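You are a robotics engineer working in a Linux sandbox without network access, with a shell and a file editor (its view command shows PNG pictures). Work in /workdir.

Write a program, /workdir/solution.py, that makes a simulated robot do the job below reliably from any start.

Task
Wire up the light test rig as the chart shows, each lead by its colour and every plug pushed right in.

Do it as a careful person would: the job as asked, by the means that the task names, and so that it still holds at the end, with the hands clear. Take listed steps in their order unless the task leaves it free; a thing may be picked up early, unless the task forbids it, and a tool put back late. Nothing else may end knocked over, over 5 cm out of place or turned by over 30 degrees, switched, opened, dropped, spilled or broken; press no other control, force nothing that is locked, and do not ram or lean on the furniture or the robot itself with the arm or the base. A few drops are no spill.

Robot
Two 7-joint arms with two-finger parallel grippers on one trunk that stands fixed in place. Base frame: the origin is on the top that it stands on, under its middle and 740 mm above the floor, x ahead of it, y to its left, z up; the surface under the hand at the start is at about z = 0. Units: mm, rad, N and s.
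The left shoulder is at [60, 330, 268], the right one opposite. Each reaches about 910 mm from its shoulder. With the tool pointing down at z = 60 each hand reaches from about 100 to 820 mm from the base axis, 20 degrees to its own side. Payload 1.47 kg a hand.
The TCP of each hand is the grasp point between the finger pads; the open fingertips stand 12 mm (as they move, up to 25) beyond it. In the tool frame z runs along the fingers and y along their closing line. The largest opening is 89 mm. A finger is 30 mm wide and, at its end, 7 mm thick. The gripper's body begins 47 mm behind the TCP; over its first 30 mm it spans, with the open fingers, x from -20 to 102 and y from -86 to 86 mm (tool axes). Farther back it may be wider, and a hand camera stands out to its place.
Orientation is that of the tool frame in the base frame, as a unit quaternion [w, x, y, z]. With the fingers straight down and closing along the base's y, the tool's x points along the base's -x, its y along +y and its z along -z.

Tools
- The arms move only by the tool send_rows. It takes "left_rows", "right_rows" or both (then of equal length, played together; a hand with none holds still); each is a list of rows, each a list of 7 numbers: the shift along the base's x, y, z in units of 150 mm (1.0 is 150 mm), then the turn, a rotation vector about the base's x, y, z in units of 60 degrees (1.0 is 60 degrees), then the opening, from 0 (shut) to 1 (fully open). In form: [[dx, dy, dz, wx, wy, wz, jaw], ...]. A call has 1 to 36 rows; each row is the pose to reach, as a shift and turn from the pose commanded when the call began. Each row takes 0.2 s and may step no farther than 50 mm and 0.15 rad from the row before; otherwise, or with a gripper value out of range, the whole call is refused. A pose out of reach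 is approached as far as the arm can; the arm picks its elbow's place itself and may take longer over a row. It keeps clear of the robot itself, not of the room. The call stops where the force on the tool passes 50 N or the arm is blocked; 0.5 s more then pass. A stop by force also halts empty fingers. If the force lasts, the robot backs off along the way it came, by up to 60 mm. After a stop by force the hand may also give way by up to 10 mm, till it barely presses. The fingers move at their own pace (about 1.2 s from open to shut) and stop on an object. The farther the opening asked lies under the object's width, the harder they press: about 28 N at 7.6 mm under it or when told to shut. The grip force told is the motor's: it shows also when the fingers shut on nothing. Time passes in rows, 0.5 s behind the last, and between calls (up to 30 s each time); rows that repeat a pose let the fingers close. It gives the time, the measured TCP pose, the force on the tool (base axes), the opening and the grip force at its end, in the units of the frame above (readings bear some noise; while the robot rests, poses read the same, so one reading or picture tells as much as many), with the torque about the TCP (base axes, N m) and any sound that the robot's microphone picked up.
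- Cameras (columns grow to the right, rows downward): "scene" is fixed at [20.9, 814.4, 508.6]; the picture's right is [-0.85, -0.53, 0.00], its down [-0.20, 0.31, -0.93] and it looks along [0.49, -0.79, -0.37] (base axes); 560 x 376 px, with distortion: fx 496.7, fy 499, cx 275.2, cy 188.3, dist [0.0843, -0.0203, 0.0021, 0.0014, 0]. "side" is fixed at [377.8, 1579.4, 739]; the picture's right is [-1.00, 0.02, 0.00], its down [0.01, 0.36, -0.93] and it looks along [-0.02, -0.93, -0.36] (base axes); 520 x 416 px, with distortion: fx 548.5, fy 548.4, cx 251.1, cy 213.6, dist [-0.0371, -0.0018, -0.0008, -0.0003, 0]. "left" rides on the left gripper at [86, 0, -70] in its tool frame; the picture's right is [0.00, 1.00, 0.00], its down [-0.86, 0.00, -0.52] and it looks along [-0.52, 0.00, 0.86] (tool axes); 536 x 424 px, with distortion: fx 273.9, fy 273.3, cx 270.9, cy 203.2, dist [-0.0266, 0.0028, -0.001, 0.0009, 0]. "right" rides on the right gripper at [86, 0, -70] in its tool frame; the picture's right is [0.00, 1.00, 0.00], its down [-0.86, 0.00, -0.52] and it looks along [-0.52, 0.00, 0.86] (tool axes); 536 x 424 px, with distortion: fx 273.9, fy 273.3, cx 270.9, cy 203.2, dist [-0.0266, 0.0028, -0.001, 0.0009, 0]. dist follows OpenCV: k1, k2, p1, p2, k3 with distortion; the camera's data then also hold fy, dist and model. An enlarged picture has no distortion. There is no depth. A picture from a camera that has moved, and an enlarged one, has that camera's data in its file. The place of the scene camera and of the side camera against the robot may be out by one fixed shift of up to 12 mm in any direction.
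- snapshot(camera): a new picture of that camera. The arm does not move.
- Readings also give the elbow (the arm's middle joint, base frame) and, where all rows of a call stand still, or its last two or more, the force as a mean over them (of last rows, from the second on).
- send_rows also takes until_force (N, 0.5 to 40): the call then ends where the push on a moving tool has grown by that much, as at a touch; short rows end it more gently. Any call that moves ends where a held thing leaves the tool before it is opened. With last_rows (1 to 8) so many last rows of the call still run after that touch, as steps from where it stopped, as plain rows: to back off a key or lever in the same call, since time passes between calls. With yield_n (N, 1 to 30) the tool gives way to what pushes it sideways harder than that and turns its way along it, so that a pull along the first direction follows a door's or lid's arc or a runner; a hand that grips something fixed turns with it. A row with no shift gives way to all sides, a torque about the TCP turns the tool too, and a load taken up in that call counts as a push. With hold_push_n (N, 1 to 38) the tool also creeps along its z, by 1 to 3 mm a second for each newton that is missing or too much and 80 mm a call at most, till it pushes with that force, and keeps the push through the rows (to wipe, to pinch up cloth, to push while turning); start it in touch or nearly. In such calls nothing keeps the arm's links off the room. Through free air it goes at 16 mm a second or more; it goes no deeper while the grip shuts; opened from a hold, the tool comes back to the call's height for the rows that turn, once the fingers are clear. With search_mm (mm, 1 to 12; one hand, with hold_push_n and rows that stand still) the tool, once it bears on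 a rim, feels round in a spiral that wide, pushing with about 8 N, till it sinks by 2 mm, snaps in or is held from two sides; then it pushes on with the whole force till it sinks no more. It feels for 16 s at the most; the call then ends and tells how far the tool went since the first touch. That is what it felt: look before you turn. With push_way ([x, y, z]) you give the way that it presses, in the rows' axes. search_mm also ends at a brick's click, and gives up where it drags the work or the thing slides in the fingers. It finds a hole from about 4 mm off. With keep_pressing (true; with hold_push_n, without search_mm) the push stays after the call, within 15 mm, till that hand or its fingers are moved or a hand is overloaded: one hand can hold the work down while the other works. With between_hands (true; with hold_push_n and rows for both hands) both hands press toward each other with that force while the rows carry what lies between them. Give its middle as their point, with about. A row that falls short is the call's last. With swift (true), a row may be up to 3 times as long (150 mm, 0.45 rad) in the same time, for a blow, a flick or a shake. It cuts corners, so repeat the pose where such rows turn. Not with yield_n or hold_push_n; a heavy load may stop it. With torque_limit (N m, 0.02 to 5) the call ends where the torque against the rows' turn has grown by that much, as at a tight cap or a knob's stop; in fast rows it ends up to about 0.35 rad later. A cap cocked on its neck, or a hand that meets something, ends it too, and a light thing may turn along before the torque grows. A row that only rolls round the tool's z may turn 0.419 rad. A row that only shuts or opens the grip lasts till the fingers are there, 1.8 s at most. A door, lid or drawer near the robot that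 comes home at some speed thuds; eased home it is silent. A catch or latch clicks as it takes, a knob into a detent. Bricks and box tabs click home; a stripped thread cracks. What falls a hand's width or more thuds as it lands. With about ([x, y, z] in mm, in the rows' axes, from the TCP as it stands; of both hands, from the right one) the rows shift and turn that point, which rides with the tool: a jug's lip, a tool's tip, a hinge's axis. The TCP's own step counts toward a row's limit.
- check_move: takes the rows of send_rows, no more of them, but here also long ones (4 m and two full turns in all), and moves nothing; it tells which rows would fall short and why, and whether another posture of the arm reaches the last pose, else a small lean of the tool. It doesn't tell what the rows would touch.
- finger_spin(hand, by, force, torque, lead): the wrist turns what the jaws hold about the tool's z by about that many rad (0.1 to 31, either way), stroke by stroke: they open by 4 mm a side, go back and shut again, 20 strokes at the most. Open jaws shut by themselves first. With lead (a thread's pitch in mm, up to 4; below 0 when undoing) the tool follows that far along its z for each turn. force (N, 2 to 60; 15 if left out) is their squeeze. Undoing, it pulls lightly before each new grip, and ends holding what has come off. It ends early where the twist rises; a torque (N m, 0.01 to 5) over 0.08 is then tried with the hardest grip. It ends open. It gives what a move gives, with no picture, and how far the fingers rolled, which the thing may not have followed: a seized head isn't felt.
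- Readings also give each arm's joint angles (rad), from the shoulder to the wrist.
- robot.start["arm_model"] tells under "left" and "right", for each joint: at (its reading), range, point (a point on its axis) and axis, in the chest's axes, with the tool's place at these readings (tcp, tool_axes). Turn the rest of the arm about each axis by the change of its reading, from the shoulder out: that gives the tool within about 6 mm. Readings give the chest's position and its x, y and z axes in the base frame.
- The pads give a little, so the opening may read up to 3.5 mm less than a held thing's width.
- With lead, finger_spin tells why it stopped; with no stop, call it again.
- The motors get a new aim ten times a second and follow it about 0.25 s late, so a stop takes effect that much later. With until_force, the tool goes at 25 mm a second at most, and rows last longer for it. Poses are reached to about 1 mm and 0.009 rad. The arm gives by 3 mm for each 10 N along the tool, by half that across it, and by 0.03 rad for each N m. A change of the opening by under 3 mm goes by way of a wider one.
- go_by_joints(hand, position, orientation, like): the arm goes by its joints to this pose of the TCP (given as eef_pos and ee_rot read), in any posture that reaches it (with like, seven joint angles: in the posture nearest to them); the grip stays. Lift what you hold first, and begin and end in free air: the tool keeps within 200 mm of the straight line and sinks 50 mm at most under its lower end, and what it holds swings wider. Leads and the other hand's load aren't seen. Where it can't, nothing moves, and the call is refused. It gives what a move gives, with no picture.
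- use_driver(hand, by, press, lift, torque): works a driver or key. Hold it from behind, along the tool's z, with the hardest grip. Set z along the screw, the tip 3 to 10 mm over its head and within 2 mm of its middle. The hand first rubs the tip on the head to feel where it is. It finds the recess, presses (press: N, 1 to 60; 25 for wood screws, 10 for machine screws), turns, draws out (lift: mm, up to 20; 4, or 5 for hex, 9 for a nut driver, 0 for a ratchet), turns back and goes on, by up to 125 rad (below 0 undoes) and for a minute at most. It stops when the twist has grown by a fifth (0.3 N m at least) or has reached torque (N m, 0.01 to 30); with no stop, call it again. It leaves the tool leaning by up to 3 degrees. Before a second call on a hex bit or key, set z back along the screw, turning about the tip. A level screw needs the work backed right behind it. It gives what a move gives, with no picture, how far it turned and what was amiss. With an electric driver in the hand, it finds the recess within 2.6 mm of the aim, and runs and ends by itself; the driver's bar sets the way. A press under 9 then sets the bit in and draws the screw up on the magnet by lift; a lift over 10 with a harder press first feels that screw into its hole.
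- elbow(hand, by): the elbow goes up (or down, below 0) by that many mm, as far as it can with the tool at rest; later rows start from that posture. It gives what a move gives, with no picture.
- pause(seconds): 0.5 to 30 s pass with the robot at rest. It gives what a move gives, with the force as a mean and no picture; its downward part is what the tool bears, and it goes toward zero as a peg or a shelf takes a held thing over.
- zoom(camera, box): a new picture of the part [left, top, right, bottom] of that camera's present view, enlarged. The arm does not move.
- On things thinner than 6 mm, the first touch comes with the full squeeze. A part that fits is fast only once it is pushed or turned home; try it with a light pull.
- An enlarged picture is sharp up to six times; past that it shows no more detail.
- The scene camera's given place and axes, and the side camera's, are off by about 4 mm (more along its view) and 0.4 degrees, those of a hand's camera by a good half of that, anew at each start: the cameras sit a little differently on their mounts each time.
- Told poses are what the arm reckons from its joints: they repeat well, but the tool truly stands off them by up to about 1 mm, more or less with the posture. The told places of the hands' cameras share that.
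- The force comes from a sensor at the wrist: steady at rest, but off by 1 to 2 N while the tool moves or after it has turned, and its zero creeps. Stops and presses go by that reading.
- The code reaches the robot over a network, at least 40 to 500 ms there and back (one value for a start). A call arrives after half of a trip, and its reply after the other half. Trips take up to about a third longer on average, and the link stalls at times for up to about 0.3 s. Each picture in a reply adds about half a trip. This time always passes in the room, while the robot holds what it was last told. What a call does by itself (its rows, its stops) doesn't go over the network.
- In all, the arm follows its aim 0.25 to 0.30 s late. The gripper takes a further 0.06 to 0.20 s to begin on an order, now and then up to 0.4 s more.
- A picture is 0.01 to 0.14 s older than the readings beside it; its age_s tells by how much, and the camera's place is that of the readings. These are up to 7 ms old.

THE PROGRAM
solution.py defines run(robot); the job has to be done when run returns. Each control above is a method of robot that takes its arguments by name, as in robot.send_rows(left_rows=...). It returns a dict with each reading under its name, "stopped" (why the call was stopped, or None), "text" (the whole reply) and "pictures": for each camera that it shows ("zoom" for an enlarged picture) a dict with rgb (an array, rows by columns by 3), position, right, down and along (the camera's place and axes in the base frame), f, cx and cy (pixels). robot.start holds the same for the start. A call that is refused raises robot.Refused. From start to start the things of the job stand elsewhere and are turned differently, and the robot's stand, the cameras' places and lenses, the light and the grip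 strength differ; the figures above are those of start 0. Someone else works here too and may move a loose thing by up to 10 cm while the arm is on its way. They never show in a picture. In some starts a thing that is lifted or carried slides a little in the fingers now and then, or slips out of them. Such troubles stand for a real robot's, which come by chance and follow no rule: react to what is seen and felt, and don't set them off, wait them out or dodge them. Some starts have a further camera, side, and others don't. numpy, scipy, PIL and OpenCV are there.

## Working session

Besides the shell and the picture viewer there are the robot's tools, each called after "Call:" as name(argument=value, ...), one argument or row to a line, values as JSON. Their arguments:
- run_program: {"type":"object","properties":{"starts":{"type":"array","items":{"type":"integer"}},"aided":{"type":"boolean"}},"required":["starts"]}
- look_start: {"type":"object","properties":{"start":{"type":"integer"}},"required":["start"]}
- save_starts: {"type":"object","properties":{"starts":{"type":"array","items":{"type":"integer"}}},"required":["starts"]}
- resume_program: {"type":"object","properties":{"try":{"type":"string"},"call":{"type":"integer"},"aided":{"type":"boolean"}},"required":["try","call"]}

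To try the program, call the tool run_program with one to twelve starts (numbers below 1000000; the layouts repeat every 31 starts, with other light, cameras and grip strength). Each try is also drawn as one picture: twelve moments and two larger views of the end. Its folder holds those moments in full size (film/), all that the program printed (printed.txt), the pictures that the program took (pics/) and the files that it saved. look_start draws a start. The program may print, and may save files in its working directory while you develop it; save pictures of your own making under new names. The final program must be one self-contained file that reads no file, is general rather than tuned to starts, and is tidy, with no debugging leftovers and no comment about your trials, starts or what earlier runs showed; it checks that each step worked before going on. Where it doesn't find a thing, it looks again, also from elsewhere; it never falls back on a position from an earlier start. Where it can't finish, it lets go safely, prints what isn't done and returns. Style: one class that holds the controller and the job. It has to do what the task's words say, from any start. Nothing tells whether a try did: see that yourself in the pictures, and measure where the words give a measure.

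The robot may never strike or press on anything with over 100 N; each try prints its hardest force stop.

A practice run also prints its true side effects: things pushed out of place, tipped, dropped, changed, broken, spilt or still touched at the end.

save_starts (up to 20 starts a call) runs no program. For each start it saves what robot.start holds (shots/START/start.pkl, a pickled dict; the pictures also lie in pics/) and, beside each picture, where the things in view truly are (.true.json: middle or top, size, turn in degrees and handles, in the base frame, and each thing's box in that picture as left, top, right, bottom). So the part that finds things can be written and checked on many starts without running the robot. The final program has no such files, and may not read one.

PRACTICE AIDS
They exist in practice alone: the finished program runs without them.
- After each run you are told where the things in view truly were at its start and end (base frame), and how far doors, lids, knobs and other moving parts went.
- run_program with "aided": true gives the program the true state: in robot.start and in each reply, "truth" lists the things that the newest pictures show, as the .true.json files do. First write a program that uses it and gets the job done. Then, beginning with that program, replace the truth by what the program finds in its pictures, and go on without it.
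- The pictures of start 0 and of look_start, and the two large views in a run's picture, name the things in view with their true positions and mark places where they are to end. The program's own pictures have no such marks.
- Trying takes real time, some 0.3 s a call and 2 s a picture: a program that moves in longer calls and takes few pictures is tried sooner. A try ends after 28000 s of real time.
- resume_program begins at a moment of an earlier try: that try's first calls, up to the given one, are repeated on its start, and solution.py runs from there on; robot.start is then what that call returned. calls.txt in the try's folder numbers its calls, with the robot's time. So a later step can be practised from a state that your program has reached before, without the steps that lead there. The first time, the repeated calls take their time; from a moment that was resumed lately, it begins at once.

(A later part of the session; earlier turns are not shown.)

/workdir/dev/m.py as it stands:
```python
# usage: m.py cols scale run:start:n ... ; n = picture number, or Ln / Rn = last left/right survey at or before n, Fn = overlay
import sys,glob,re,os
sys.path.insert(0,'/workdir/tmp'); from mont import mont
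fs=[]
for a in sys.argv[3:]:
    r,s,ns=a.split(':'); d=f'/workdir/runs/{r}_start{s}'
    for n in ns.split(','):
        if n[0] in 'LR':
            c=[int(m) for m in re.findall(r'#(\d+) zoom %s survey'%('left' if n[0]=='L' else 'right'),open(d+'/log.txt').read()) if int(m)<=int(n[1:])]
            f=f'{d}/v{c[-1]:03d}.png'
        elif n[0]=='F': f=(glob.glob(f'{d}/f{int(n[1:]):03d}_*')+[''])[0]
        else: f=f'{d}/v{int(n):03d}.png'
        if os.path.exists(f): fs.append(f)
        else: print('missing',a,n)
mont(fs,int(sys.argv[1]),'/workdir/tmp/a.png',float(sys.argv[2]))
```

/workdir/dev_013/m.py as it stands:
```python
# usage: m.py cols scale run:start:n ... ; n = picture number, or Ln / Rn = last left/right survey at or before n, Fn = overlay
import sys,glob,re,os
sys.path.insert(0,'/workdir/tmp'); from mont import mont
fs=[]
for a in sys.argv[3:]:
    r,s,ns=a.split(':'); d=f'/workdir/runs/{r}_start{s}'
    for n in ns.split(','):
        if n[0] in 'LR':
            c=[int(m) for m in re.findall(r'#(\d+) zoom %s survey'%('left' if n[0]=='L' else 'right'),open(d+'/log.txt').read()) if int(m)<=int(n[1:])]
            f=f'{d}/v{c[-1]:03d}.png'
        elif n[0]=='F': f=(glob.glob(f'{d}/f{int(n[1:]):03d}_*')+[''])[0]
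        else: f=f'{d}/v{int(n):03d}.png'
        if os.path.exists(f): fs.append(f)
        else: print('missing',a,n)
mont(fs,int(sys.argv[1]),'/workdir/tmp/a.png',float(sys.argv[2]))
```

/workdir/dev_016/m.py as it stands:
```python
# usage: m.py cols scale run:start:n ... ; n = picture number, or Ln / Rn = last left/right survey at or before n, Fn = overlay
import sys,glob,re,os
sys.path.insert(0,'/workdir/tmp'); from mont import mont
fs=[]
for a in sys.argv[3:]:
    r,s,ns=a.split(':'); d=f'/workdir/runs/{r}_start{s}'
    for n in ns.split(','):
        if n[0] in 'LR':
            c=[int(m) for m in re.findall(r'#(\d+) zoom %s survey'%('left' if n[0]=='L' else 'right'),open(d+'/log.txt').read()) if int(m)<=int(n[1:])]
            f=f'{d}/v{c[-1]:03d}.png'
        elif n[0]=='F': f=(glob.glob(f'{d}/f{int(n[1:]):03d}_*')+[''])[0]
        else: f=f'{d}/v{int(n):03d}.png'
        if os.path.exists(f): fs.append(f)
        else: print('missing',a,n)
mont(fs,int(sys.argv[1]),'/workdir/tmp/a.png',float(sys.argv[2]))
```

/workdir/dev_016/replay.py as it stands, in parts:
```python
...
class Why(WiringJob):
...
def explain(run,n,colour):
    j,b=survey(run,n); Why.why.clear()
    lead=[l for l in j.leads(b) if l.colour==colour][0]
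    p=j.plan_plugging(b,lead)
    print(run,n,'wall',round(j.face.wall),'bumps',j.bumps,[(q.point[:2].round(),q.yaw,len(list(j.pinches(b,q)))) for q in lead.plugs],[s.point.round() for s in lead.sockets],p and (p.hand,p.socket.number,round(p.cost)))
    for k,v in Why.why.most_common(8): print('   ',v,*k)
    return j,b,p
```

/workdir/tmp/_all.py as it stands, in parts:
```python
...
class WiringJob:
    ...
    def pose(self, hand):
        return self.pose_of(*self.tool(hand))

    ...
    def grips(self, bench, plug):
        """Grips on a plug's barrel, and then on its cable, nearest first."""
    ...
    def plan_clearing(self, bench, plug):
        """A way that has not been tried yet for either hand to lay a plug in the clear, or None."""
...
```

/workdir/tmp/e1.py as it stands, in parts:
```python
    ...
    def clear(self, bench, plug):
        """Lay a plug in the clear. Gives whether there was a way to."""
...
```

Call:
run_program(
  starts=[0,1,2,3,5,6,7,9,10,11,12,13],
  aided=true,
)

```text
start 0: the program ran to its end; ended at 1127 s after 505 calls; force stops 9, the hardest at 56 N; side effects: none; picture: runs/017_start0/film.png
truly, at the start (base frame, mm): red lead middle [250.0, -282.0, 3.0]; red plug middle [225.0, -178.0, 7.0], turned 2.0 degrees; red plug middle [265.0, -176.0, 7.0], turned 3.0 degrees; yellow lead middle [316.0, 85.0, 3.0]; yellow plug middle [315.0, -22.0, 7.0], turned 10.0 degrees; yellow plug middle [354.0, -15.0, 7.0], turned -160.0 degrees; blue lead middle [378.0, -256.0, 3.0]; blue plug middle [363.0, -148.0, 7.0], turned 179.0 degrees; blue plug middle [403.0, -150.0, 7.0], turned -3.0 degrees; black lead middle [188.0, 113.0, 2.0]; black plug middle [229.0, -51.0, 7.0], turned 21.0 degrees;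 black plug middle [266.0, -36.0, 7.0], turned 21.0 degrees
truly, at the end (base frame, mm): red lead middle [343.0, 236.0, 24.0]; red plug middle [441.0, 310.0, 42.0], turned -91.0 degrees; red plug middle [440.0, 160.0, 43.0], turned 98.0 degrees; yellow lead middle [332.0, 90.0, 5.0]; yellow plug middle [355.0, -9.0, 7.0], turned -174.0 degrees; yellow plug middle [376.0, -5.0, 8.0], turned -64.0 degrees; blue lead middle [351.0, -239.0, 24.0]; blue plug middle [443.0, -290.0, 42.0], turned -90.0 degrees; blue plug middle [443.0, -180.0, 42.0], turned -89.0 degrees; black lead middle [316.0, -156.0, 17.0]; black plug middle [443.0, -350.0, 42.0], turned 90.0 degrees; black plug middle [443.0, 40.0, 42.0], turned 90.0 degrees
Setback: the yellow plug is not where it was seen.
Setback: the yellow plug is not where it was seen.
Setback: the yellow plug is not where it was seen.
Not done: the yellow plug is not in socket 4 from the left.
Not done: the yellow plug is not in socket 6 from the left.

start 1: the program ran to its end; ended at 482 s after 253 calls; force stops 1, the hardest at 50 N; side effects: none; picture: runs/017_start1/film.png
truly, at the start (base frame, mm): red lead middle [191.0, -207.0, 3.0]; red plug middle [210.0, -102.0, 7.0], turned -22.0 degrees; red plug middle [248.0, -116.0, 7.0], turned -21.0 degrees; yellow lead middle [413.0, 216.0, 3.0]; yellow plug middle [359.0, 126.0, 7.0], turned -25.0 degrees; yellow plug middle [395.0, 109.0, 7.0], turned -24.0 degrees; blue lead middle [301.0, -199.0, 3.0]; blue plug middle [345.0, -99.0, 7.0], turned 147.0 degrees; blue plug middle [378.0, -122.0, 7.0], turned -35.0 degrees; black lead middle [275.0, 208.0, 2.0]; black plug middle [306.0, 42.0, 7.0], turned 17.0 degrees; black plug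 middle [344.0, 54.0, 7.0], turned 17.0 degrees; cartridge fuse middle [373.0, 454.0, 19.0], turned -90.0 degrees; cartridge fuse middle [328.0, 454.0, 19.0], turned -90.0 degrees; red link plug middle [275.0, 458.0, 26.0], turned -90.0 degrees; red link plug middle [225.0, 458.0, 26.0], turned -90.0 degrees
truly, at the end (base frame, mm): red lead middle [198.0, -208.0, 3.0]; red plug middle [242.0, -112.0, 7.0], turned -33.0 degrees; red plug middle [255.0, -120.0, 7.0], turned 152.0 degrees; yellow lead middle [357.0, 20.0, 29.0]; yellow plug middle [441.0, 100.0, 42.0], turned 91.0 degrees; yellow plug middle [441.0, -60.0, 43.0], turned 84.0 degrees; blue lead middle [340.0, -236.0, 23.0]; blue plug middle [443.0, -180.0, 42.0], turned -90.0 degrees; blue plug middle [443.0, -290.0, 42.0], turned -91.0 degrees; black lead middle [314.0, -155.0, 22.0]; black plug middle [443.0, -350.0, 42.0], turned 90.0 degrees; black plug middle [443.0, 40.0, 42.0], turned 90.0 degrees
Not done: the red plug is not in socket 1 from the left.
Not done: the red plug is not in socket 3 from the left.

start 2: the program ran to its end; ended at 923 s after 523 calls; force stops 0; side effects: none; picture: runs/017_start2/film.png
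truly, at the start (base frame, mm): red lead middle [168.0, -135.0, 3.0]; red plug middle [134.0, -34.0, 7.0], turned -172.0 degrees; red plug middle [174.0, -28.0, 7.0], turned 8.0 degrees; yellow lead middle [353.0, 198.0, 3.0]; yellow plug middle [327.0, 94.0, 7.0], turned -4.0 degrees; yellow plug middle [367.0, 92.0, 7.0], turned -174.0 degrees; blue lead middle [351.0, -186.0, 3.0]; blue plug middle [369.0, -78.0, 7.0], turned 162.0 degrees; blue plug middle [406.0, -92.0, 7.0], turned -20.0 degrees; black lead middle [237.0, 49.0, 2.0]; black plug middle [212.0, -117.0, 7.0], turned -2.0 degrees; black plug middle [252.0, -119.0, 7.0], turned -2.0 degrees; cartridge fuse middle [373.0, 404.0, 19.0], turned -90.0 degrees; cartridge fuse middle [328.0, 404.0, 19.0], turned -90.0 degrees; red link plug middle [275.0, 408.0, 26.0], turned -90.0 degrees
truly, at the end (base frame, mm): red lead middle [347.0, 182.0, 23.0]; red plug middle [441.0, 260.0, 42.0], turned 90.0 degrees; red plug middle [441.0, 110.0, 42.0], turned -93.0 degrees; yellow lead middle [344.0, -30.0, 29.0]; yellow plug middle [441.0, -110.0, 42.0], turned 74.0 degrees; yellow plug middle [441.0, 50.0, 42.0], turned 74.0 degrees; blue lead middle [348.0, -285.0, 28.0]; blue plug middle [443.0, -340.0, 42.0], turned -95.0 degrees; blue plug middle [443.0, -230.0, 42.0], turned 91.0 degrees; black lead middle [257.0, -64.0, 10.0]; black plug middle [443.0, -10.0, 42.0], turned 93.0 degrees; black plug middle [308.0, -210.0, 7.0], turned -98.0 degrees
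Not done: the black plug is not in socket 10 from the left.

start 3: the program ran to its end; ended at 834 s after 392 calls; force stops 2, the hardest at 64 N; side effects: none; picture: runs/017_start3/film.png
truly, at the start (base frame, mm): red lead middle [262.0, -234.0, 3.0]; red plug middle [208.0, -141.0, 7.0], turned 18.0 degrees; red plug middle [246.0, -128.0, 7.0], turned 19.0 degrees; yellow lead middle [383.0, 87.0, 3.0]; yellow plug middle [376.0, -20.0, 7.0], turned 7.0 degrees; yellow plug middle [415.0, -15.0, 7.0], turned -163.0 degrees; blue lead middle [385.0, -260.0, 3.0]; blue plug middle [312.0, -178.0, 7.0], turned -147.0 degrees; blue plug middle [347.0, -158.0, 7.0], turned 31.0 degrees; black lead middle [224.0, 249.0, 2.0]; black plug middle [261.0, 96.0, 7.0], turned 15.0 degrees; black plug middle [300.0, 106.0, 7.0], turned 15.0 degrees
truly, at the end (base frame, mm): red lead middle [348.0, 173.0, 24.0]; red plug middle [441.0, 260.0, 42.0], turned -103.0 degrees; red plug middle [441.0, 110.0, 42.0], turned 90.0 degrees; yellow lead middle [345.0, -31.0, 25.0]; yellow plug middle [440.0, -110.0, 43.0], turned -7.0 degrees; yellow plug middle [440.0, 50.0, 43.0], turned 83.0 degrees; blue lead middle [370.0, -295.0, 33.0]; blue plug middle [443.0, -230.0, 42.0], turned 86.0 degrees; blue plug middle [443.0, -340.0, 42.0], turned 91.0 degrees; black lead middle [292.0, -125.0, 11.0]; black plug middle [404.0, -326.0, 7.0], turned 48.0 degrees; black plug middle [443.0, -10.0, 42.0], turned -90.0 degrees
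Setback: stopped in row 7 (left hand): the force on the tool passed its limit at 64 N (the readings are from after the stop); the commanded pose is now the measured one.
Setback: stopped in row 3 (left hand): the force on the tool passed its limit at 58 N (the readings are from after the stop); the commanded pose is now the measured one.
Not done: the black plug is not in socket 10 from the left.

start 5: the program ran to its end; ended at 506 s after 251 calls; force stops 0; side effects: none; picture: runs/017_start5/film.png
truly, at the start (base frame, mm): red lead middle [193.0, -145.0, 3.0]; red plug middle [137.0, -53.0, 7.0], turned 20.0 degrees; red plug middle [175.0, -39.0, 7.0], turned 21.0 degrees; yellow lead middle [282.0, 194.0, 3.0]; yellow plug middle [263.0, 89.0, 7.0], turned 0.0 degrees; yellow plug middle [303.0, 89.0, 7.0], turned -170.0 degrees; blue lead middle [307.0, -106.0, 3.0]; blue plug middle [255.0, -14.0, 7.0], turned -153.0 degrees; blue plug middle [291.0, 4.0, 7.0], turned 27.0 degrees; black lead middle [211.0, 283.0, 2.0]; black plug middle [124.0, 139.0, 7.0], turned -25.0 degrees; black plug middle [160.0, 123.0, 7.0], turned -25.0 degrees
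truly, at the end (base frame, mm): red lead middle [243.0, 287.0, 23.0]; red plug middle [341.0, 360.0, 42.0], turned -97.0 degrees; red plug middle [340.0, 211.0, 42.0], turned 95.0 degrees; yellow lead middle [257.0, 70.0, 26.0]; yellow plug middle [341.0, 150.0, 42.0], turned 71.0 degrees; yellow plug middle [341.0, -10.0, 43.0], turned 82.0 degrees; blue lead middle [251.0, -189.0, 25.0]; blue plug middle [343.0, -240.0, 42.0], turned 91.0 degrees; blue plug middle [343.0, -130.0, 42.0], turned 90.0 degrees; black lead middle [214.0, -110.0, 17.0]; black plug middle [343.0, -300.0, 42.0], turned -60.0 degrees; black plug middle [343.0, 90.0, 42.0], turned 89.0 degrees

start 6: the program ran to its end; ended at 723 s after 314 calls; force stops 1, the hardest at 50 N; side effects: none; picture: runs/017_start6/film.png
truly, at the start (base frame, mm): red lead middle [268.0, -383.0, 3.0]; red plug middle [248.0, -277.0, 7.0], turned -1.0 degrees; red plug middle [288.0, -278.0, 7.0], turned 0.0 degrees; yellow lead middle [339.0, 40.0, 3.0]; yellow plug middle [349.0, -67.0, 7.0], turned 16.0 degrees; yellow plug middle [387.0, -56.0, 7.0], turned -154.0 degrees; blue lead middle [387.0, -317.0, 3.0]; blue plug middle [355.0, -213.0, 7.0], turned -172.0 degrees; blue plug middle [395.0, -208.0, 7.0], turned 6.0 degrees; black lead middle [257.0, 59.0, 2.0]; black plug middle [227.0, -106.0, 7.0], turned -4.0 degrees; black plug middle [266.0, -109.0, 7.0], turned -4.0 degrees
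truly, at the end (base frame, mm): red lead middle [346.0, 146.0, 24.0]; red plug middle [440.0, 210.0, 43.0], turned -99.0 degrees; red plug middle [440.0, 60.0, 43.0], turned 99.0 degrees; yellow lead middle [368.0, -64.0, 62.0]; yellow plug middle [441.0, -160.0, 42.0], turned 86.0 degrees; yellow plug middle [440.0, 0.0, 43.0], turned 86.0 degrees; blue lead middle [380.0, -369.0, 24.0]; blue plug middle [443.0, -390.0, 42.0], turned -92.0 degrees; blue plug middle [443.0, -280.0, 42.0], turned 91.0 degrees; black lead middle [316.0, -257.0, 16.0]; black plug middle [443.0, -450.0, 42.0], turned 89.0 degrees; black plug middle [443.0, -60.0, 42.0], turned 89.0 degrees
Setback: something is in the fingers' way beside the red plug.
Setback: something is in the fingers' way beside the red plug.
Setback: something is in the fingers' way beside the red plug.

start 7: the program ran to its end; ended at 578 s after 305 calls; force stops 4, the hardest at 56 N; side effects: none; picture: runs/017_start7/film.png
truly, at the start (base frame, mm): red lead middle [181.0, -155.0, 3.0]; red plug middle [175.0, -48.0, 7.0], turned -8.0 degrees; red plug middle [215.0, -54.0, 7.0], turned -8.0 degrees; yellow lead middle [418.0, 285.0, 3.0]; yellow plug middle [382.0, 190.0, 7.0], turned -20.0 degrees; yellow plug middle [420.0, 176.0, 7.0], turned -10.0 degrees; blue lead middle [417.0, -199.0, 3.0]; blue plug middle [378.0, -100.0, 7.0], turned -163.0 degrees; blue plug middle [416.0, -88.0, 7.0], turned 17.0 degrees; black lead middle [310.0, 146.0, 2.0]; black plug middle [315.0, -22.0, 7.0], turned 9.0 degrees; black plug middle [354.0, -16.0, 7.0], turned 8.0 degrees; red link plug middle [275.0, 458.0, 26.0], turned -90.0 degrees; cartridge fuse middle [328.0, 454.0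, 19.0], turned -90.0 degrees; cartridge fuse middle [373.0, 454.0, 19.0], turned -90.0 degrees; red link plug middle [225.0, 458.0, 26.0], turned -90.0 degrees
truly, at the end (base frame, mm): red lead middle [345.0, 236.0, 23.0]; red plug middle [440.0, 310.0, 41.0], turned 83.0 degrees; red plug middle [440.0, 161.0, 43.0], turned -146.0 degrees; yellow lead middle [358.0, 22.0, 28.0]; yellow plug middle [440.0, 100.0, 43.0], turned -61.0 degrees; yellow plug middle [441.0, -60.0, 43.0], turned 84.0 degrees; blue lead middle [407.0, -252.0, 13.0]; blue plug middle [443.0, -290.0, 42.0], turned -111.0 degrees; blue plug middle [410.0, -98.0, 7.0], turned 2.0 degrees; black lead middle [315.0, -153.0, 15.0]; black plug middle [443.0, -350.0, 42.0], turned 89.0 degrees; black plug middle [443.0, 40.0, 42.0], turned 61.0 degrees
Not done: the blue plug is not in socket 8 from the left.

start 9: the program ran to its end; ended at 772 s after 351 calls; force stops 0; side effects: none; picture: runs/017_start9/film.png
truly, at the start (base frame, mm): red lead middle [222.0, -44.0, 3.0]; red plug middle [154.0, 39.0, 7.0], turned -151.0 degrees; red plug middle [189.0, 58.0, 7.0], turned 29.0 degrees; yellow lead middle [416.0, 122.0, 3.0]; yellow plug middle [380.0, 22.0, 7.0], turned -9.0 degrees; yellow plug middle [419.0, 16.0, 7.0], turned -179.0 degrees; blue lead middle [316.0, -143.0, 3.0]; blue plug middle [271.0, -44.0, 7.0], turned -165.0 degrees; blue plug middle [309.0, -34.0, 7.0], turned 13.0 degrees; black lead middle [338.0, 216.0, 2.0]; black plug middle [283.0, 57.0, 7.0], turned -12.0 degrees; black plug middle [322.0, 49.0, 7.0], turned -13.0 degrees
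truly, at the end (base frame, mm): red lead middle [343.0, 287.0, 24.0]; red plug middle [441.0, 360.0, 42.0], turned 91.0 degrees; red plug middle [440.0, 210.0, 43.0], turned 102.0 degrees; yellow lead middle [359.0, 70.0, 27.0]; yellow plug middle [441.0, 150.0, 42.0], turned 70.0 degrees; yellow plug middle [440.0, -10.0, 43.0], turned 82.0 degrees; blue lead middle [340.0, -185.0, 23.0]; blue plug middle [443.0, -130.0, 42.0], turned -95.0 degrees; blue plug middle [443.0, -240.0, 42.0], turned 93.0 degrees; black lead middle [316.0, -106.0, 17.0]; black plug middle [443.0, -300.0, 42.0], turned 90.0 degrees; black plug middle [443.0, 90.0, 42.0], turned 88.0 degrees

start 10: the program ran to its end; ended at 599 s after 277 calls; force stops 3, the hardest at 55 N; side effects: none; picture: runs/017_start10/film.png
truly, at the start (base frame, mm): red lead middle [247.0, -267.0, 3.0]; red plug middle [259.0, -160.0, 7.0], turned -18.0 degrees; red plug middle [297.0, -172.0, 7.0], turned -17.0 degrees; yellow lead middle [344.0, 78.0, 3.0]; yellow plug middle [374.0, -24.0, 7.0], turned 27.0 degrees; yellow plug middle [410.0, -6.0, 7.0], turned 24.0 degrees; blue lead middle [307.0, -155.0, 3.0]; blue plug middle [275.0, -56.0, 7.0], turned 148.0 degrees; blue plug middle [309.0, -77.0, 7.0], turned -31.0 degrees; black lead middle [286.0, 195.0, 2.0]; black plug middle [231.0, 35.0, 7.0], turned -12.0 degrees; black plug middle [270.0, 27.0, 7.0], turned -12.0 degrees; cartridge fuse middle [373.0, 454.0, 19.0], turned -90.0 degrees; cartridge fuse middle [328.0, 454.0, 19.0], turned -90.0 degrees; red link plug middle [275.0, 458.0, 26.0], turned -90.0 degrees; red link plug middle [225.0, 458.0, 26.0], turned -90.0 degrees
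truly, at the end (base frame, mm): red lead middle [343.0, 237.0, 23.0]; red plug middle [440.0, 310.0, 41.0], turned 84.0 degrees; red plug middle [440.0, 161.0, 43.0], turned 96.0 degrees; yellow lead middle [367.0, 23.0, 43.0]; yellow plug middle [440.0, 100.0, 43.0], turned 79.0 degrees; yellow plug middle [440.0, -60.0, 43.0], turned 83.0 degrees; blue lead middle [350.0, -262.0, 23.0]; blue plug middle [443.0, -180.0, 42.0], turned 102.0 degrees; blue plug middle [443.0, -290.0, 42.0], turned 112.0 degrees; black lead middle [315.0, -156.0, 22.0]; black plug middle [443.0, -350.0, 42.0], turned -87.0 degrees; black plug middle [443.0, 40.0, 42.0], turned 89.0 degrees

start 11: the program ran to its end; ended at 605 s after 280 calls; force stops 1, the hardest at 52 N; side effects: none; picture: runs/017_start11/film.png
truly, at the start (base frame, mm): red lead middle [225.0, -292.0, 3.0]; red plug middle [214.0, -185.0, 7.0], turned -6.0 degrees; red plug middle [254.0, -189.0, 7.0], turned -5.0 degrees; yellow lead middle [333.0, 135.0, 4.0]; yellow plug middle [350.0, 26.0, 7.0], turned -161.0 degrees; yellow plug middle [386.0, 47.0, 7.0], turned -159.0 degrees; blue lead middle [387.0, -284.0, 3.0]; blue plug middle [374.0, -176.0, 7.0], turned 178.0 degrees; blue plug middle [414.0, -179.0, 7.0], turned -4.0 degrees; black lead middle [289.0, 147.0, 3.0]; black plug middle [190.0, 11.0, 7.0], turned -30.0 degrees; black plug middle [227.0, -9.0, 7.0], turned -29.0 degrees; cartridge fuse middle [374.0, 404.0, 19.0], turned -90.0 degrees; cartridge fuse middle [329.0, 404.0, 19.0], turned -90.0 degrees; red link plug middle [275.0, 408.0, 26.0], turned -90.0 degrees; red link plug middle [225.0, 408.0, 26.0], turned -90.0 degrees
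truly, at the end (base frame, mm): red lead middle [343.0, 186.0, 25.0]; red plug middle [440.0, 260.0, 43.0], turned 114.0 degrees; red plug middle [440.0, 110.0, 43.0], turned 101.0 degrees; yellow lead middle [345.0, -30.0, 24.0]; yellow plug middle [440.0, -110.0, 43.0], turned -65.0 degrees; yellow plug middle [440.0, 50.0, 43.0], turned -72.0 degrees; blue lead middle [355.0, -294.0, 26.0]; blue plug middle [443.0, -340.0, 42.0], turned 93.0 degrees; blue plug middle [443.0, -230.0, 42.0], turned 92.0 degrees; black lead middle [344.0, -181.0, 22.0]; black plug middle [443.0, -400.0, 42.0], turned 87.0 degrees; black plug middle [443.0, -10.0, 43.0], turned -90.0 degrees
Setback: something is in the fingers' way beside the black plug.
Setback: the black plug is not where it was seen.

start 12: the program ran to its end; ended at 706 s after 329 calls; force stops 4, the hardest at 52 N; side effects: none; picture: runs/017_start12/film.png
truly, at the start (base frame, mm): red lead middle [327.0, -111.0, 3.0]; red plug middle [302.0, -7.0, 7.0], turned 2.0 degrees; red plug middle [342.0, -5.0, 7.0], turned 3.0 degrees; yellow lead middle [341.0, 198.0, 3.0]; yellow plug middle [388.0, 102.0, 7.0], turned 37.0 degrees; yellow plug middle [420.0, 126.0, 7.0], turned -133.0 degrees; blue lead middle [421.0, -227.0, 3.0]; blue plug middle [400.0, -123.0, 7.0], turned -172.0 degrees; blue plug middle [440.0, -118.0, 7.0], turned 8.0 degrees; black lead middle [247.0, 273.0, 2.0]; black plug middle [182.0, 117.0, 7.0], turned -16.0 degrees; black plug middle [220.0, 106.0, 7.0], turned -16.0 degrees; cartridge fuse middle [373.0, 454.0, 19.0], turned -90.0 degrees; cartridge fuse middle [328.0, 454.0, 19.0], turned -90.0 degrees; red link plug middle [275.0, 458.0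, 26.0], turned -90.0 degrees
truly, at the end (base frame, mm): red lead middle [343.0, 237.0, 24.0]; red plug middle [441.0, 310.0, 42.0], turned 91.0 degrees; red plug middle [440.0, 160.0, 43.0], turned 102.0 degrees; yellow lead middle [346.0, 22.0, 24.0]; yellow plug middle [441.0, -60.0, 43.0], turned 62.0 degrees; yellow plug middle [441.0, 100.0, 42.0], turned 85.0 degrees; blue lead middle [349.0, -227.0, 25.0]; blue plug middle [443.0, -290.0, 42.0], turned 91.0 degrees; blue plug middle [443.0, -180.0, 42.0], turned 93.0 degrees; black lead middle [316.0, -155.0, 18.0]; black plug middle [443.0, -350.0, 42.0], turned 87.0 degrees; black plug middle [443.0, 40.0, 42.0], turned -79.0 degrees
Setback: something is in the fingers' way beside the yellow plug.
Setback: something is in the fingers' way beside the yellow plug.

start 13: the program ran to its end; ended at 503 s after 248 calls; force stops 0; side effects: none; picture: runs/017_start13/film.png
truly, at the start (base frame, mm): red lead middle [273.0, -309.0, 3.0]; red plug middle [195.0, -235.0, 7.0], turned 35.0 degrees; red plug middle [228.0, -212.0, 7.0], turned 36.0 degrees; yellow lead middle [307.0, 49.0, 3.0]; yellow plug middle [295.0, -57.0, 7.0], turned 5.0 degrees; yellow plug middle [335.0, -54.0, 7.0], turned -165.0 degrees; blue lead middle [374.0, -281.0, 5.0]; blue plug middle [328.0, -192.0, 7.0], turned -149.0 degrees; blue plug middle [362.0, -171.0, 7.0], turned -148.0 degrees; black lead middle [241.0, 31.0, 2.0]; black plug middle [227.0, -137.0, 7.0], turned 2.0 degrees; black plug middle [267.0, -136.0, 7.0], turned 2.0 degrees; cartridge fuse middle [323.0, 404.0, 19.0], turned -90.0 degrees; cartridge fuse middle [278.0, 404.0, 19.0], turned -90.0 degrees
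truly, at the end (base frame, mm): red lead middle [293.0, 188.0, 25.0]; red plug middle [390.0, 260.0, 43.0], turned -107.0 degrees; red plug middle [391.0, 111.0, 42.0], turned 90.0 degrees; yellow lead middle [295.0, -30.0, 23.0]; yellow plug middle [391.0, -110.0, 43.0], turned 80.0 degrees; yellow plug middle [391.0, 51.0, 42.0], turned 88.0 degrees; blue lead middle [302.0, -293.0, 23.0]; blue plug middle [393.0, -340.0, 42.0], turned 91.0 degrees; blue plug middle [393.0, -230.0, 42.0], turned 91.0 degrees; black lead middle [270.0, -205.0, 26.0]; black plug middle [393.0, -10.0, 42.0], turned 91.0 degrees; black plug middle [393.0, -400.0, 42.0], turned 91.0 degrees
```

```bash
cd /workdir; grep -h "passed its limit" runs/017_start*/log.txt | grep "^#" | cut -c1-140 | head -30; python3 dev/sum.py 017 0 1 2 3 7 | sed 's/!!#\([0-9]*\)[^!]*limit at \([0-9]*\) N[^]]*]/!!\1:\2N/g' | cut -c1-200
```

```text
#157 t=287.1 (477) left push<press_home<press_all n=8 [439.3 310.1 41.5 -0.00 0.5 -0.2] F[-4.8 -0.10 -3.8] w13.2 q[-1.7 -0.10 1.8 2.6 0.20 0
#276 t=560.4 (882) left push<press_home<press_all n=8 [439.6 310.2 39.3 -0.5 1.3 -0.7] F[-5.0 -0.7 0.3] w13.2 q[-1.7 -0.10 1.8 2.6 0.20 0.5 
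#282 t=574.0 (905) left push<press_home<press_all n=8 [439.8 310.1 41.2 -0.2 1.1 -0.11] F[-1.5 -0.8 -1.3] w13.2 q[-1.7 -0.10 1.7 2.6 0.20 0.
#344 t=741.3 (1135) right push<press_home<press_all n=8 [439.7 -350.6 39.3 0.6 1.0 0.7] F[-5.1 -1.4 0.00] w13.6 q[-1.8 -0.10 1.8 2.6 0.3 0.5
#350 t=760.5 (1174) right push<press_home<press_all n=8 [438.9 -350.3 43.1 0.11 -0.3 1.8] F[-5.9 1.4 -0.9] w13.6 q[-1.8 -0.10 1.8 2.6 0.3 0.
#421 t=897.2 (1370) left push<press_home<press_all n=8 [439.7 310.1 39.2 -0.2 1.9 1.3] F[-2.5 1.6 0.4] w13.2 q[-1.6 -0.10 1.7 2.6 0.20 0.5 3
#427 t=908.9 (1398) left push<press_home<press_all n=8 [439.7 310.1 39.6 -0.11 1.3 0.7] F[-1.0 -0.7 -0.8] w13.2 q[-1.7 -0.10 1.8 2.6 0.20 0.
#489 t=1086.1 (1649) right push<press_home<press_all n=8 [439.4 -350.3 40.9 0.2 0.5 0.6] F[-5.0 0.7 -0.20] w13.6 q[-1.7 -0.20 1.7 2.6 0.4 0.
#495 t=1099.8 (1673) right push<press_home<press_all n=8 [439.8 -350.2 38.5 0.03 2.4 1.4] F[-17.0 4.2 7.5] w13.6 q[-1.8 -0.10 1.7 2.6 0.3 0.
#231 t=446.6 (748) right push<press_home<press_all n=8 [438.0 -350.1 39.9 0.3 -1.1 1.3] F[-2.9 0.00 0.20] w13.2 q[-1.8 -0.20 1.8 2.5 0.4 0.6
#203 t=381.2 (736) left push<press_home<press_all n=8 [439.1 310.6 38.3 -0.10 2.2 0.6] F[-10.0 -1.1 5.3] w13.2 q[-1.7 -0.10 1.7 2.6 0.20 0.5
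#209 t=393.5 (755) left push<press_home<press_all n=8 [439.3 310.3 38.6 0.3 2.4 1.7] F[-4.2 0.5 -0.20] w13.2 q[-1.6 -0.10 1.7 2.6 0.20 0.5 3
#215 t=404.7 (775) left push<press_home<press_all n=8 [439.1 310.7 38.2 -0.09 2.3 1.1] F[-4.7 -0.6 0.4] w13.2 q[-1.6 -0.10 1.7 2.6 0.20 0.5 
#269 t=575.7 (965) right push<press_home<press_all n=8 [439.1 -340.2 41.3 -0.00 -0.00 -0.3] F[-5.8 0.3 0.3] w13.6 q[-1.8 -0.10 1.8 2.6 0.20 
#254 t=492.3 (752) left push<press_home<press_all n=8 [439.8 310.5 39.9 0.12 0.5 1.3] F[-0.4 -0.7 -1.6] w13.1 q[-1.7 -0.10 1.8 2.6 0.20 0.5 
#260 t=507.2 (780) left push<press_home<press_all n=8 [440.0 310.3 42.6 0.12 0.7 0.3] F[3.2 -0.8 -12.9] w13.6 q[-1.7 -0.10 1.7 2.6 0.20 0.5 
#266 t=524.9 (813) left push<press_home<press_all n=8 [437.7 310.4 40.2 -0.02 -1.9 1.1] F[-4.8 0.00 0.10] w13.1 q[-1.7 -0.20 1.8 2.5 0.3 0.6
#324 t=691.4 (1039) right push<press_home<press_all n=8 [440.4 -350.1 40.3 -0.11 1.3 0.7] F[-5.5 0.5 0.20] w13.1 q[-1.7 -0.20 1.7 2.6 0.4 0.
#149 t=261.5 (486) left park<let_go n=15 [267.1 -87.2 160.1 6.6 3.6 -3.0] F[15.7 -11.9 -10.5] w24.9 q[0.8 -0.00 0.4 2.2 -0.10 0.9 -1.9] ['st
#150 t=262.6 (489) left park<let_go n=10 [275.8 -78.1 190.2 7.7 4.3 -3.0] F[-0.10 0.6 -0.6] w24.9 q[0.7 -0.10 0.4 2.2 -0.00 0.9 -1.9] ['hear
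#297 t=666.9 (1097) right push<press_home<press_all n=8 [439.7 -389.1 37.6 -0.00 2.4 -0.2] F[-4.1 -0.8 1.9] w13.3 q[-2.0 -0.10 1.8 2.6 0.20 
#204 t=346.9 (592) left push<press_home<press_all n=8 [439.4 310.4 38.8 -0.3 0.8 0.12] F[-4.4 -2.0 -0.3] w13.3 q[-1.7 -0.10 1.8 2.6 0.20 0.5
#210 t=358.8 (611) left push<press_home<press_all n=8 [439.4 310.2 39.5 0.00 0.5 0.9] F[-6.3 -0.8 -0.20] w13.3 q[-1.7 -0.10 1.8 2.6 0.20 0.5
#216 t=370.6 (630) left push<press_home<press_all n=8 [438.3 310.4 38.4 -0.10 1.1 1.0] F[-6.7 -0.6 1.0] w13.3 q[-1.7 -0.10 1.8 2.6 0.20 0.5 
#277 t=529.5 (873) right push<press_home<press_all n=8 [439.1 -349.7 39.4 -0.11 -0.6 -0.12] F[-2.0 -0.6 0.10] w13.3 q[-1.8 -0.20 1.8 2.6 0.3
== 017_start0
#27 plan left red [224 -179 6] [224 -186 7 95 6 0] 1 23 z7.5 S70 H71/-1.4 PT10.5(0.00 -0.3)
#44 plan right red [288 65 6] [288 72 10 -90 2 0] 3 20 z7.5 S85 H68/1.0 PT11.0(0.10 0.10)
#61 plan left blue [363 -150 6] [362 -157 7 85 6 0] 9 19 z7.5 S66 H73/-1.0 PT16.3(-0.5 -0.10)
#83 plan left blue [392 -183 6] [390 -190 7 75 6 0] 8 25 z7.5 S72 H74/-0.8 PT16.5(0.6 0.07)
#103 plan right black [227 -50 6] [224 -43 7 -70 6 0] 10 18 z7.5 S59 H67/-0.5 PT14.3(0.10 0.3)
#122 plan left black [288 -20 6] [282 -24 7 35 6 0] 5 13 z7.5 S64 H63/-0.4 PT15.0(0.8 -0.4) #139 idle 1 #145 idle 2 #151 idle 3 !!1576:50N 1T6.3 1T3.2 3T0.5 4F0 5T0.6 6F0 8T1.1 9T2.4 10T4.9 #227 idle 
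#241 plan left yellow [344 85 6] [342 78 10 75 2 0] 4 17 #244 SETBACK the yellow plug is not where it was seen #253 idle 1 #261 idle 2 #269 idle 3 !!2766:50N 1T6.7 !!2826:54N 1T6.9 1T2.0 3T0.4 4F0 5T0
#377 clear left yellow [347 64 6] [349 69 10 70 2 0] (-6 0) 0 #380 SETBACK the yellow plug is not where it was seen #384 idle 1 #390 idle 2
#396 clear left yellow [347 61 6] [349 66 10 70 2 0] (-6 0) 0 #399 SETBACK the yellow plug is not where it was seen #403 idle 1 #409 idle 2 #415 idle 3 !!4216:50N 1T6.7 !!4276:56N 1T6.8 1T2.2 3T0.4 4F
 t=1126.6 (1710
== 017_start1
#29 plan left blue [375 -123 6] [371 -129 7 55 6 0] 9 15 z7.5 S73 H73/-0.03 PT14.8(-0.9 0.3)
#50 plan left blue [341 -99 6] [337 -105 7 60 6 0] 8 16 z7.5 S71 H70/-0.07 PT13.9(-0.5 1.3)
#70 plan right black [302 44 6] [300 51 7 -75 6 0] 10 24 z7.5 S70 H69/0.09 PT15.0(0.5 0.7)
#89 plan right black [357 68 6] [351 64 7 35 6 0] 5 13 z7.5 S74 H65/-0.4 PT14.7(-0.16 0.6)
#106 plan right yellow [356 128 6] [359 134 7 -115 6 0] 4 23 z7.5 S87 H71/-1.0
#123 plan left yellow [314 167 6] [307 166 7 5 6 0] 4 12 z7.5 S81 H69/1.8 PT10.1(-0.8 1.0)
#140 plan left yellow [351 148 6] [346 143 7 40 6 0] 6 14 z7.5 S80 H75/0.12 PT10.2(-0.6 0.3) #157 idle 1 #163 idle 2 #169 idle 3 1F0 3F0 4T0.0 5T-0. 6T0.3 8T1.1 9T1.5 !!231:50N 10T5.1 #239 idle 4 #246
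 t=482.0 (791
== 017_start2
#27 plan left blue [371 -78 6] [368 -85 7 70 6 0] 9 24 z7.5 S54 H74/-0.8 PT15.8(0.03 0.08)
#44 plan left blue [399 -125 6] [396 -131 9 70 1 -10] 8 40 z9.7 S73 H70/-0.8 PT15.4(-0.4 1.1)
#65 plan right black [213 -114 6] [214 -107 7 -95 6 0] 10 20 z7.5 S67 H64/-0.3
#82 plan right black [272 -116 6] [268 -109 7 -60 6 0] 5 16 z7.5 S69 H60/-1.1
#99 plan left black [348 52 6] [345 45 7 60 6 0] 5 16 z7.5 S55 H67/-1.9 PT17.8(-0.12 -0.8)
#116 clear left black [290 -140 6] [283 -138 7 -10 6 0] (7 0) 0 z7.5
#130 clear left black [291 -135 6] [284 -135 7 -180 6 0] (7 180) 0 z7.5
#144 clear left black [288 -134 6] [281 -132 11 -0 0 -15] (7 0) 0 z11.0
#160 plan right yellow [324 92 6] [325 99 7 -95 6 0] 6 20 z7.5 S77 H74/-0.3 PT8.7(-0.08 1.6)
#180 plan left yellow [377 65 6] [372 60 7 45 6 0] 4 14 z7.5 S86 H69/0.5 PT9.7(0.3 0.8)
#202 plan left red [189 -71 6] [188 -78 7 85 6 0] 1 20 z7.5 S74 H72/0.19 PT9.8(0.12 0.4)
#222 clear right red [258 -18 6] [266 29 4 -103 0 0] (48 4) 0
#238 plan right red [219 61 6] [217 67 7 -70 6 0] 3 18 z7.5 S85 H65/-0.5 PT7.8(-0.7 1.4)
#257 clear left black [290 -134 6] [295 -134 7 0 6 0] (-6 0) 0 z7.5
#271 clear left black [290 -134 6] [296 -134 7 -180 6 0] (-6 180) 0 z7.5
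#287 clear left black [287 -134 6] [302 -134 7 -0 6 0] (-16 0) 0 z7.5
#301 clear left black [291 -135 6] [307 -135 7 -180 6 0] (-16 180) 0 z7.5
#315 clear left black [287 -135 6] [241 -110 4 58 0 0] (64 -86) 0
#329 clear left black [302 -173 6] [295 -171 7 -15 6 0] (7 0) 0 z7.5
#343 clear left black [306 -180 6] [299 -179 7 -5 6 0] (7 0) 0 z7.5
#357 clear left black [306 -180 6] [299 -179 7 175 6 0] (7 180) 0 z7.5
#371 clear left black [305 -180 6] [310 -181 7 -5 6 0] (-6 0) 0 z7.5
#385 clear left black [306 -180 6] [312 -180 7 -180 6 0] (-6 180) 0 z7.5
#399 clear left black [303 -180 6] [319 -181 7 -5 6 0] (-16 0) 0 z7.5
#413 clear left black [306 -180 6] [322 -180 7 -180 6 0] (-16 180) 0 z7.5
#427 clear left black [302 -179 6] [253 -153 4 74 0 0] (64 -102) 0
#441 clear left black [291 -176 6] [284 -175 7 -5 6 0] (7 0) 0 z7.5
#455 clear left black [290 -179 6] [283 -178 7 175 6 0] (7 180) 0 z7.5
#469 clear left black [287 -180 6] [279 -180 7 -0 6 0] (7 0) 0 z7.5
#483 clear left black [290 -180 6] [306 -180 7 -180 6 0] (-16 180) 0 z7.5
#497 clear left black [287 -180 6] [292 -180 7 -0 6 0] (-6 0) 0 z7.5
#511 clear right black [288 -180 6] [239 -154 4 -98 0 0] (64 71) 0 #521 TIME LIMIT 
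 t=922.5 (1435
== 017_start3
#29 plan right blue [348 -159 6] [352 -165 7 120 6 0] 9 30 z7.5 S69 H74/-0.8 PT15.3(-0.10 0.6)
#49 plan left blue [303 -206 6] [307 -212 7 120 6 0] 8 24 z7.5 S73 H65/-5.2 PT15.6(0.2 0.5)
#67 plan right yellow [375 -18 6] [374 -11 7 -85 6 0] 6 19 z7.5 S79 H76/-0.5 PT10.1(0.02 0.9)
#87 plan right yellow [422 -21 6] [415 -22 7 5 6 0] 4 10 z7.5 S83 H66/-0.7 PT10.1(0.3 0.4)
#104 plan right black [261 94 6] [259 100 7 -75 6 0] 10 23 z7.5 S70 H62/-0.6 PT14.8(-0.3 0.5)
#121 plan left black [300 74 6] [297 68 7 60 6 0] 5 16 z7.5 S57 H66/-0.4 PT14.4(-0.11 0.7)
#138 clear left red [276 -147 6] [281 -195 4 98 0 0] (48 -2) 0 !!149:64N ['heard: pop', 'stops so far: 2, the hardest at 64 N', 'stopped in row 3 (left hand): the force on the tool passed its limit at
#156 clear left red [291 -102 6] [307 -101 7 5 6 0] (-16 0) 0 z7.5
#170 clear left red [348 -134 6] [167 -95 4 65 0 0] (200 -77) 0
#184 clear left red [303 -114 6] [314 -103 7 45 6 0] (-16 0) 0 z7.5
#198 plan left red [315 -138 6] [308 -139 7 5 6 0] 1 18 z7.5 S73 H72/-0.3 PT9.9(0.03 0.3)
#215 clear right red [287 -48 6] [305 29 4 -102 0 0] (80 -1) 0
#229 plan right red [165 71 6] [166 78 7 -100 6 0] 3 22 z7.5 S85 H67/-0.8 PT10.8(0.5 0.4) 1T0.5 3T1.3 4T-0. 5T1.9 6T0.2 8T0.0 9T4.1 10F0 #310 idle 1 #316 idle 2 #323 idle 3 1T0.5 3T0.3 4T-0. 5T0.4 6T4
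 t=833.7 (1420
== 017_start7
#29 plan left blue [380 -102 6] [381 -109 7 105 6 0] 9 27 z7.5 S65 H73/-0.4 PT15.4(-0.2 0.3)
#46 plan right black [317 -21 6] [315 -14 7 -80 6 0] 10 26 z7.5 S62 H65/-0.4 PT14.1(-0.3 0.6)
#63 plan right black [371 -8 6] [364 -6 7 -15 6 0] 5 10 z7.5 S68 H62/-0.12 PT14.1(0.14 0.6)
#82 plan right yellow [381 191 6] [383 198 7 -110 6 0] 4 28 z7.5 S85 H71/-0.4 PT10.4(-0.10 1.1)
#100 plan left yellow [426 176 6] [419 176 7 -0 6 0] 6 16 z7.5 S76 H70/-1.0 PT10.6(0.2 0.9)
#118 clear left red [237 -77 6] [210 -116 4 53 0 0] (48 1) 0
#132 plan left red [303 -134 6] [296 -134 7 -0 6 0] 1 26 z7.5 S67 H71/1.4 PT10.5(-0.5 1.1)
#150 clear right red [291 34 6] [296 80 4 -91 0 0] (48 -4) 0
#164 plan right red [264 104 6] [261 110 7 -65 6 0] 3 17 z7.5 S85 H69/-0.5 PT9.6(0.01 0.7) #183 idle 1 #190 idle 2 #197 idle 3 !!2046:52N 1T6.5 !!2106:50N 1T6.5 !!2166:50N 1T5.4 3T0.4 4T-0. 5T0.5 6T-0
 t=578.0 (938
```

```bash
cd /workdir && python3 dev/m.py 3 0.95 017:0:L44,R139 017:1:R157 017:2:R116 017:3:R138 017:7:R183
```

```text
(no output)
```

View /workdir/tmp/a.png

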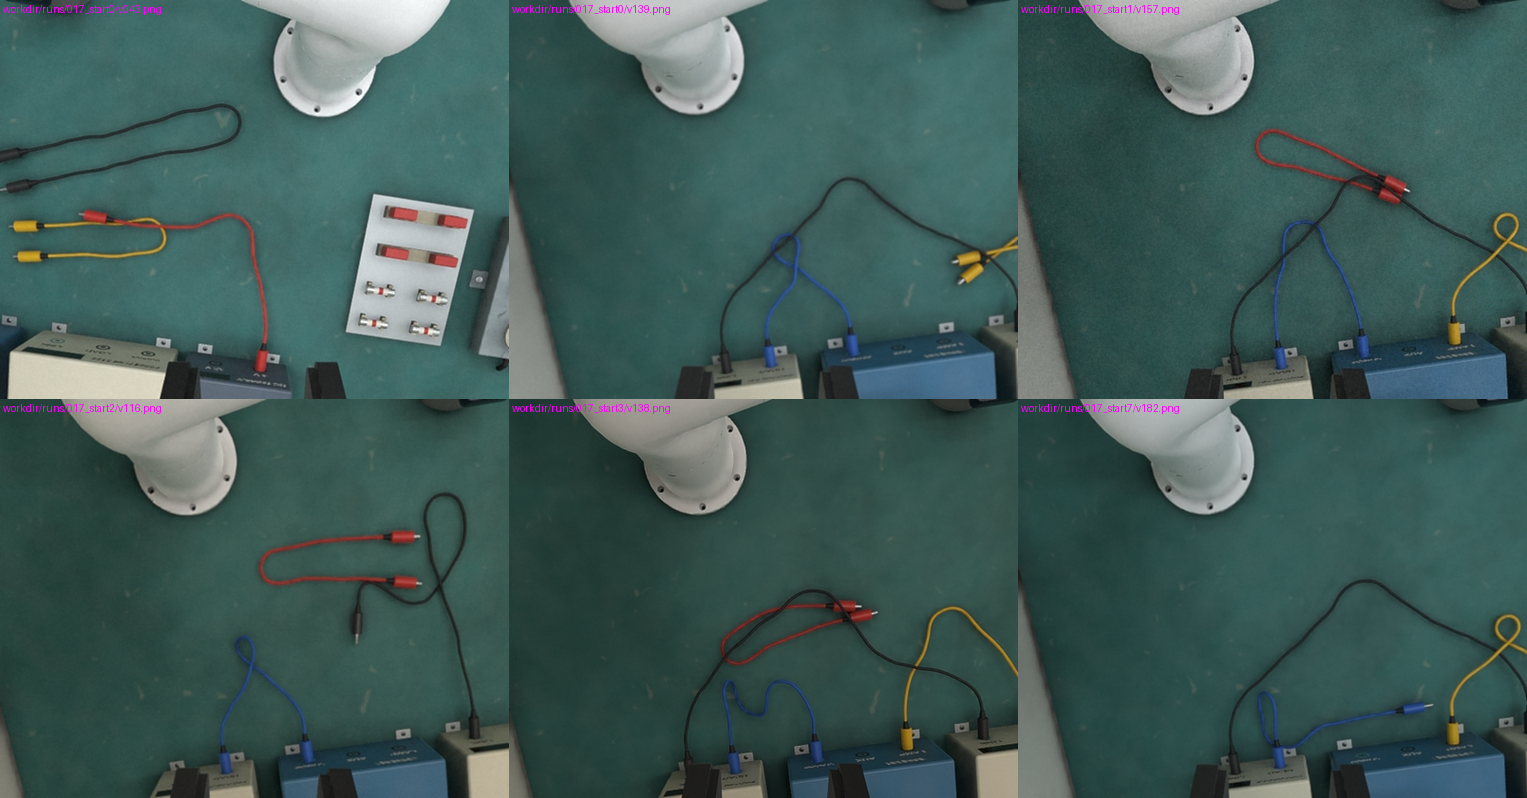

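```bash
cd /workdir && grep -A18 "^#138" runs/017_start3/log.txt | grep "^#" | cut -c1-150; cat > tmp/t.py <<'EOF'
exec(open('/workdir/dev/replay.py').read())
for run,n,c in (('017_start0',139,'yellow'),('017_start1',157,'red'),('017_start7',46,'blue')):
    j,b,p=explain(run,n,c)
    for q in [q for q in b.plugs if q.colour==c][:2]:
        Why.why.clear(); G=list(j.grips(b,q)); print('  grips',q.point.round(),round(q.score,2),[(g.length,*g.pose[[0,1,3,5]].astype(int).tolist()) for g in G[::2]][:8], j.plan_clearing(b,q) is not None)
        for k,v in Why.why.most_common(3): print('      ',v,*k)
EOF
python3 tmp/t.py; python3 dev/m.py 3 0.9 017:3:141,R156,R170
```

```text
#138 zoom right survey_bench 
#139 t=241.8 (431) left swing n=0 [193.9 11.5 549.0 98.3 0.01 0.16] F[-0.10 0.20 -0.20] w25.5 q[1.0 -0.10 0.10 1.1 0.00 2.1 -0.3] 
#140 t=244.8 (433) left  n=12 [280.8 -195.4 105.3 98.3 0.09 0.07] F[0.00 0.20 0.20] w25.5 q[1.1 0.4 0.00 1.8 -0.00 0.9 -0.20] 
#141 zoom left pinch_cable 
#142 t=246.3 (436) left lower_onto<pinch_cable n=3 [280.2 -194.9 22.6 98.3 0.01 0.16] F[-0.10 0.10 -0.20] w17.7 q 
#143 t=248.2 (440) left lower_onto<pinch_cable n=5 [280.0 -195.5 5.6 98.3 0.01 0.16] F[-0.20 0.3 0.7] w17.7 q ['stopped in row 5 (left hand): the forc
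#144 t=249.4 (442) left set_opening<shut<pinch_cable n=1 [280.0 -195.5 5.5 98.3 0.01 0.16] F[0.00 0.00 0.00] w3.2 q 
#145 t=253.5 (457) left lay_down n=15 [257.5 -104.9 78.9 3.0 0.12 0.11] F[1.2 -0.9 -0.5] w3.2 q[0.8 0.20 0.4 2.2 -0.10 0.8 -1.9] 
#146 t=254.6 (461) left lower_onto<lay_down n=2 [242.3 -104.8 29.2 3.0 0.2 -0.2] F[5.7 -1.1 -0.3] w3.2 q 
#147 t=256.2 (468) left lower_onto<lay_down n=5 [243.6 -105.0 12.1 3.1 0.3 -0.4] F[5.1 -0.20 0.6] w3.2 q 
#148 t=258.5 (476) left set_opening n=1 [245.5 -106.0 12.5 3.2 0.3 -0.5] F[2.3 -1.0 0.20] w25.5 q 
#149 t=261.5 (486) left park<let_go n=15 [267.1 -87.2 160.1 6.6 3.6 -3.0] F[15.7 -11.9 -10.5] w24.9 q[0.8 -0.00 0.4 2.2 -0.10 0.9 -1.9] ['stops so far
#150 t=262.6 (489) left park<let_go n=10 [275.8 -78.1 190.2 7.7 4.3 -3.0] F[-0.10 0.6 -0.6] w24.9 q[0.7 -0.10 0.4 2.2 -0.00 0.9 -1.9] ['heard: pop', '
#151 t=265.0 (493) left park<let_go n=9 [211.2 18.8 547.7 7.3 0.09 -0.4] F[0.10 0.4 -0.20] w24.4 q[0.7 -0.10 0.3 1.1 0.00 2.1 -1.9] 
#152 t=266.8 (495) left swing<park<let_go n=0 [288.7 271.4 570.7 8.4 -18.0 0.05] F[0.3 0.10 -0.20] w24.4 q[0.4 -0.10 -0.20 0.9 0.10 2.6 -2.7] 
017_start0 139 wall -582 bumps 0 [(array([376.,  -4.]), np.float64(-59.99999999999999), 0), (array([354.,  -6.]), np.float64(-85.00000000000001), 0)] [array([454.,  98.,  42.]), array([455., -62.,  42.])] None
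  grips [376.  -4.   7.] 1.37 [] False
  grips [354.  -6.   7.] 1.37 [] False
017_start1 157 wall -580 bumps 0 [(array([ 239., -112.]), np.float64(59.99999999999999), 0), (array([ 254., -120.]), np.float64(59.99999999999999), 0)] [array([452., 310.,  42.]), array([452., 160.,  42.])] None
  grips [ 239. -112.    7.] 1.29 [] False
  grips [ 254. -120.    7.] 1.01 [] False
017_start7 46 wall -580 bumps 0 [(array([ 412., -101.]), np.float64(90.0), 0)] [array([ 454., -179.,   42.])] None
  grips [ 412. -101.    7.] 1.54 [(48, 412, -148, 94, 0), (56, 413, -157, -90, 0), (64, 413, -166, -85, 0), (72, 413, -173, -87, 0), (80, 414, -180, -85, 0), (88, 415, -189, 97, 0), (96, 415, -197, -86, 0), (104, 416, -205, 90, 0)] False
```

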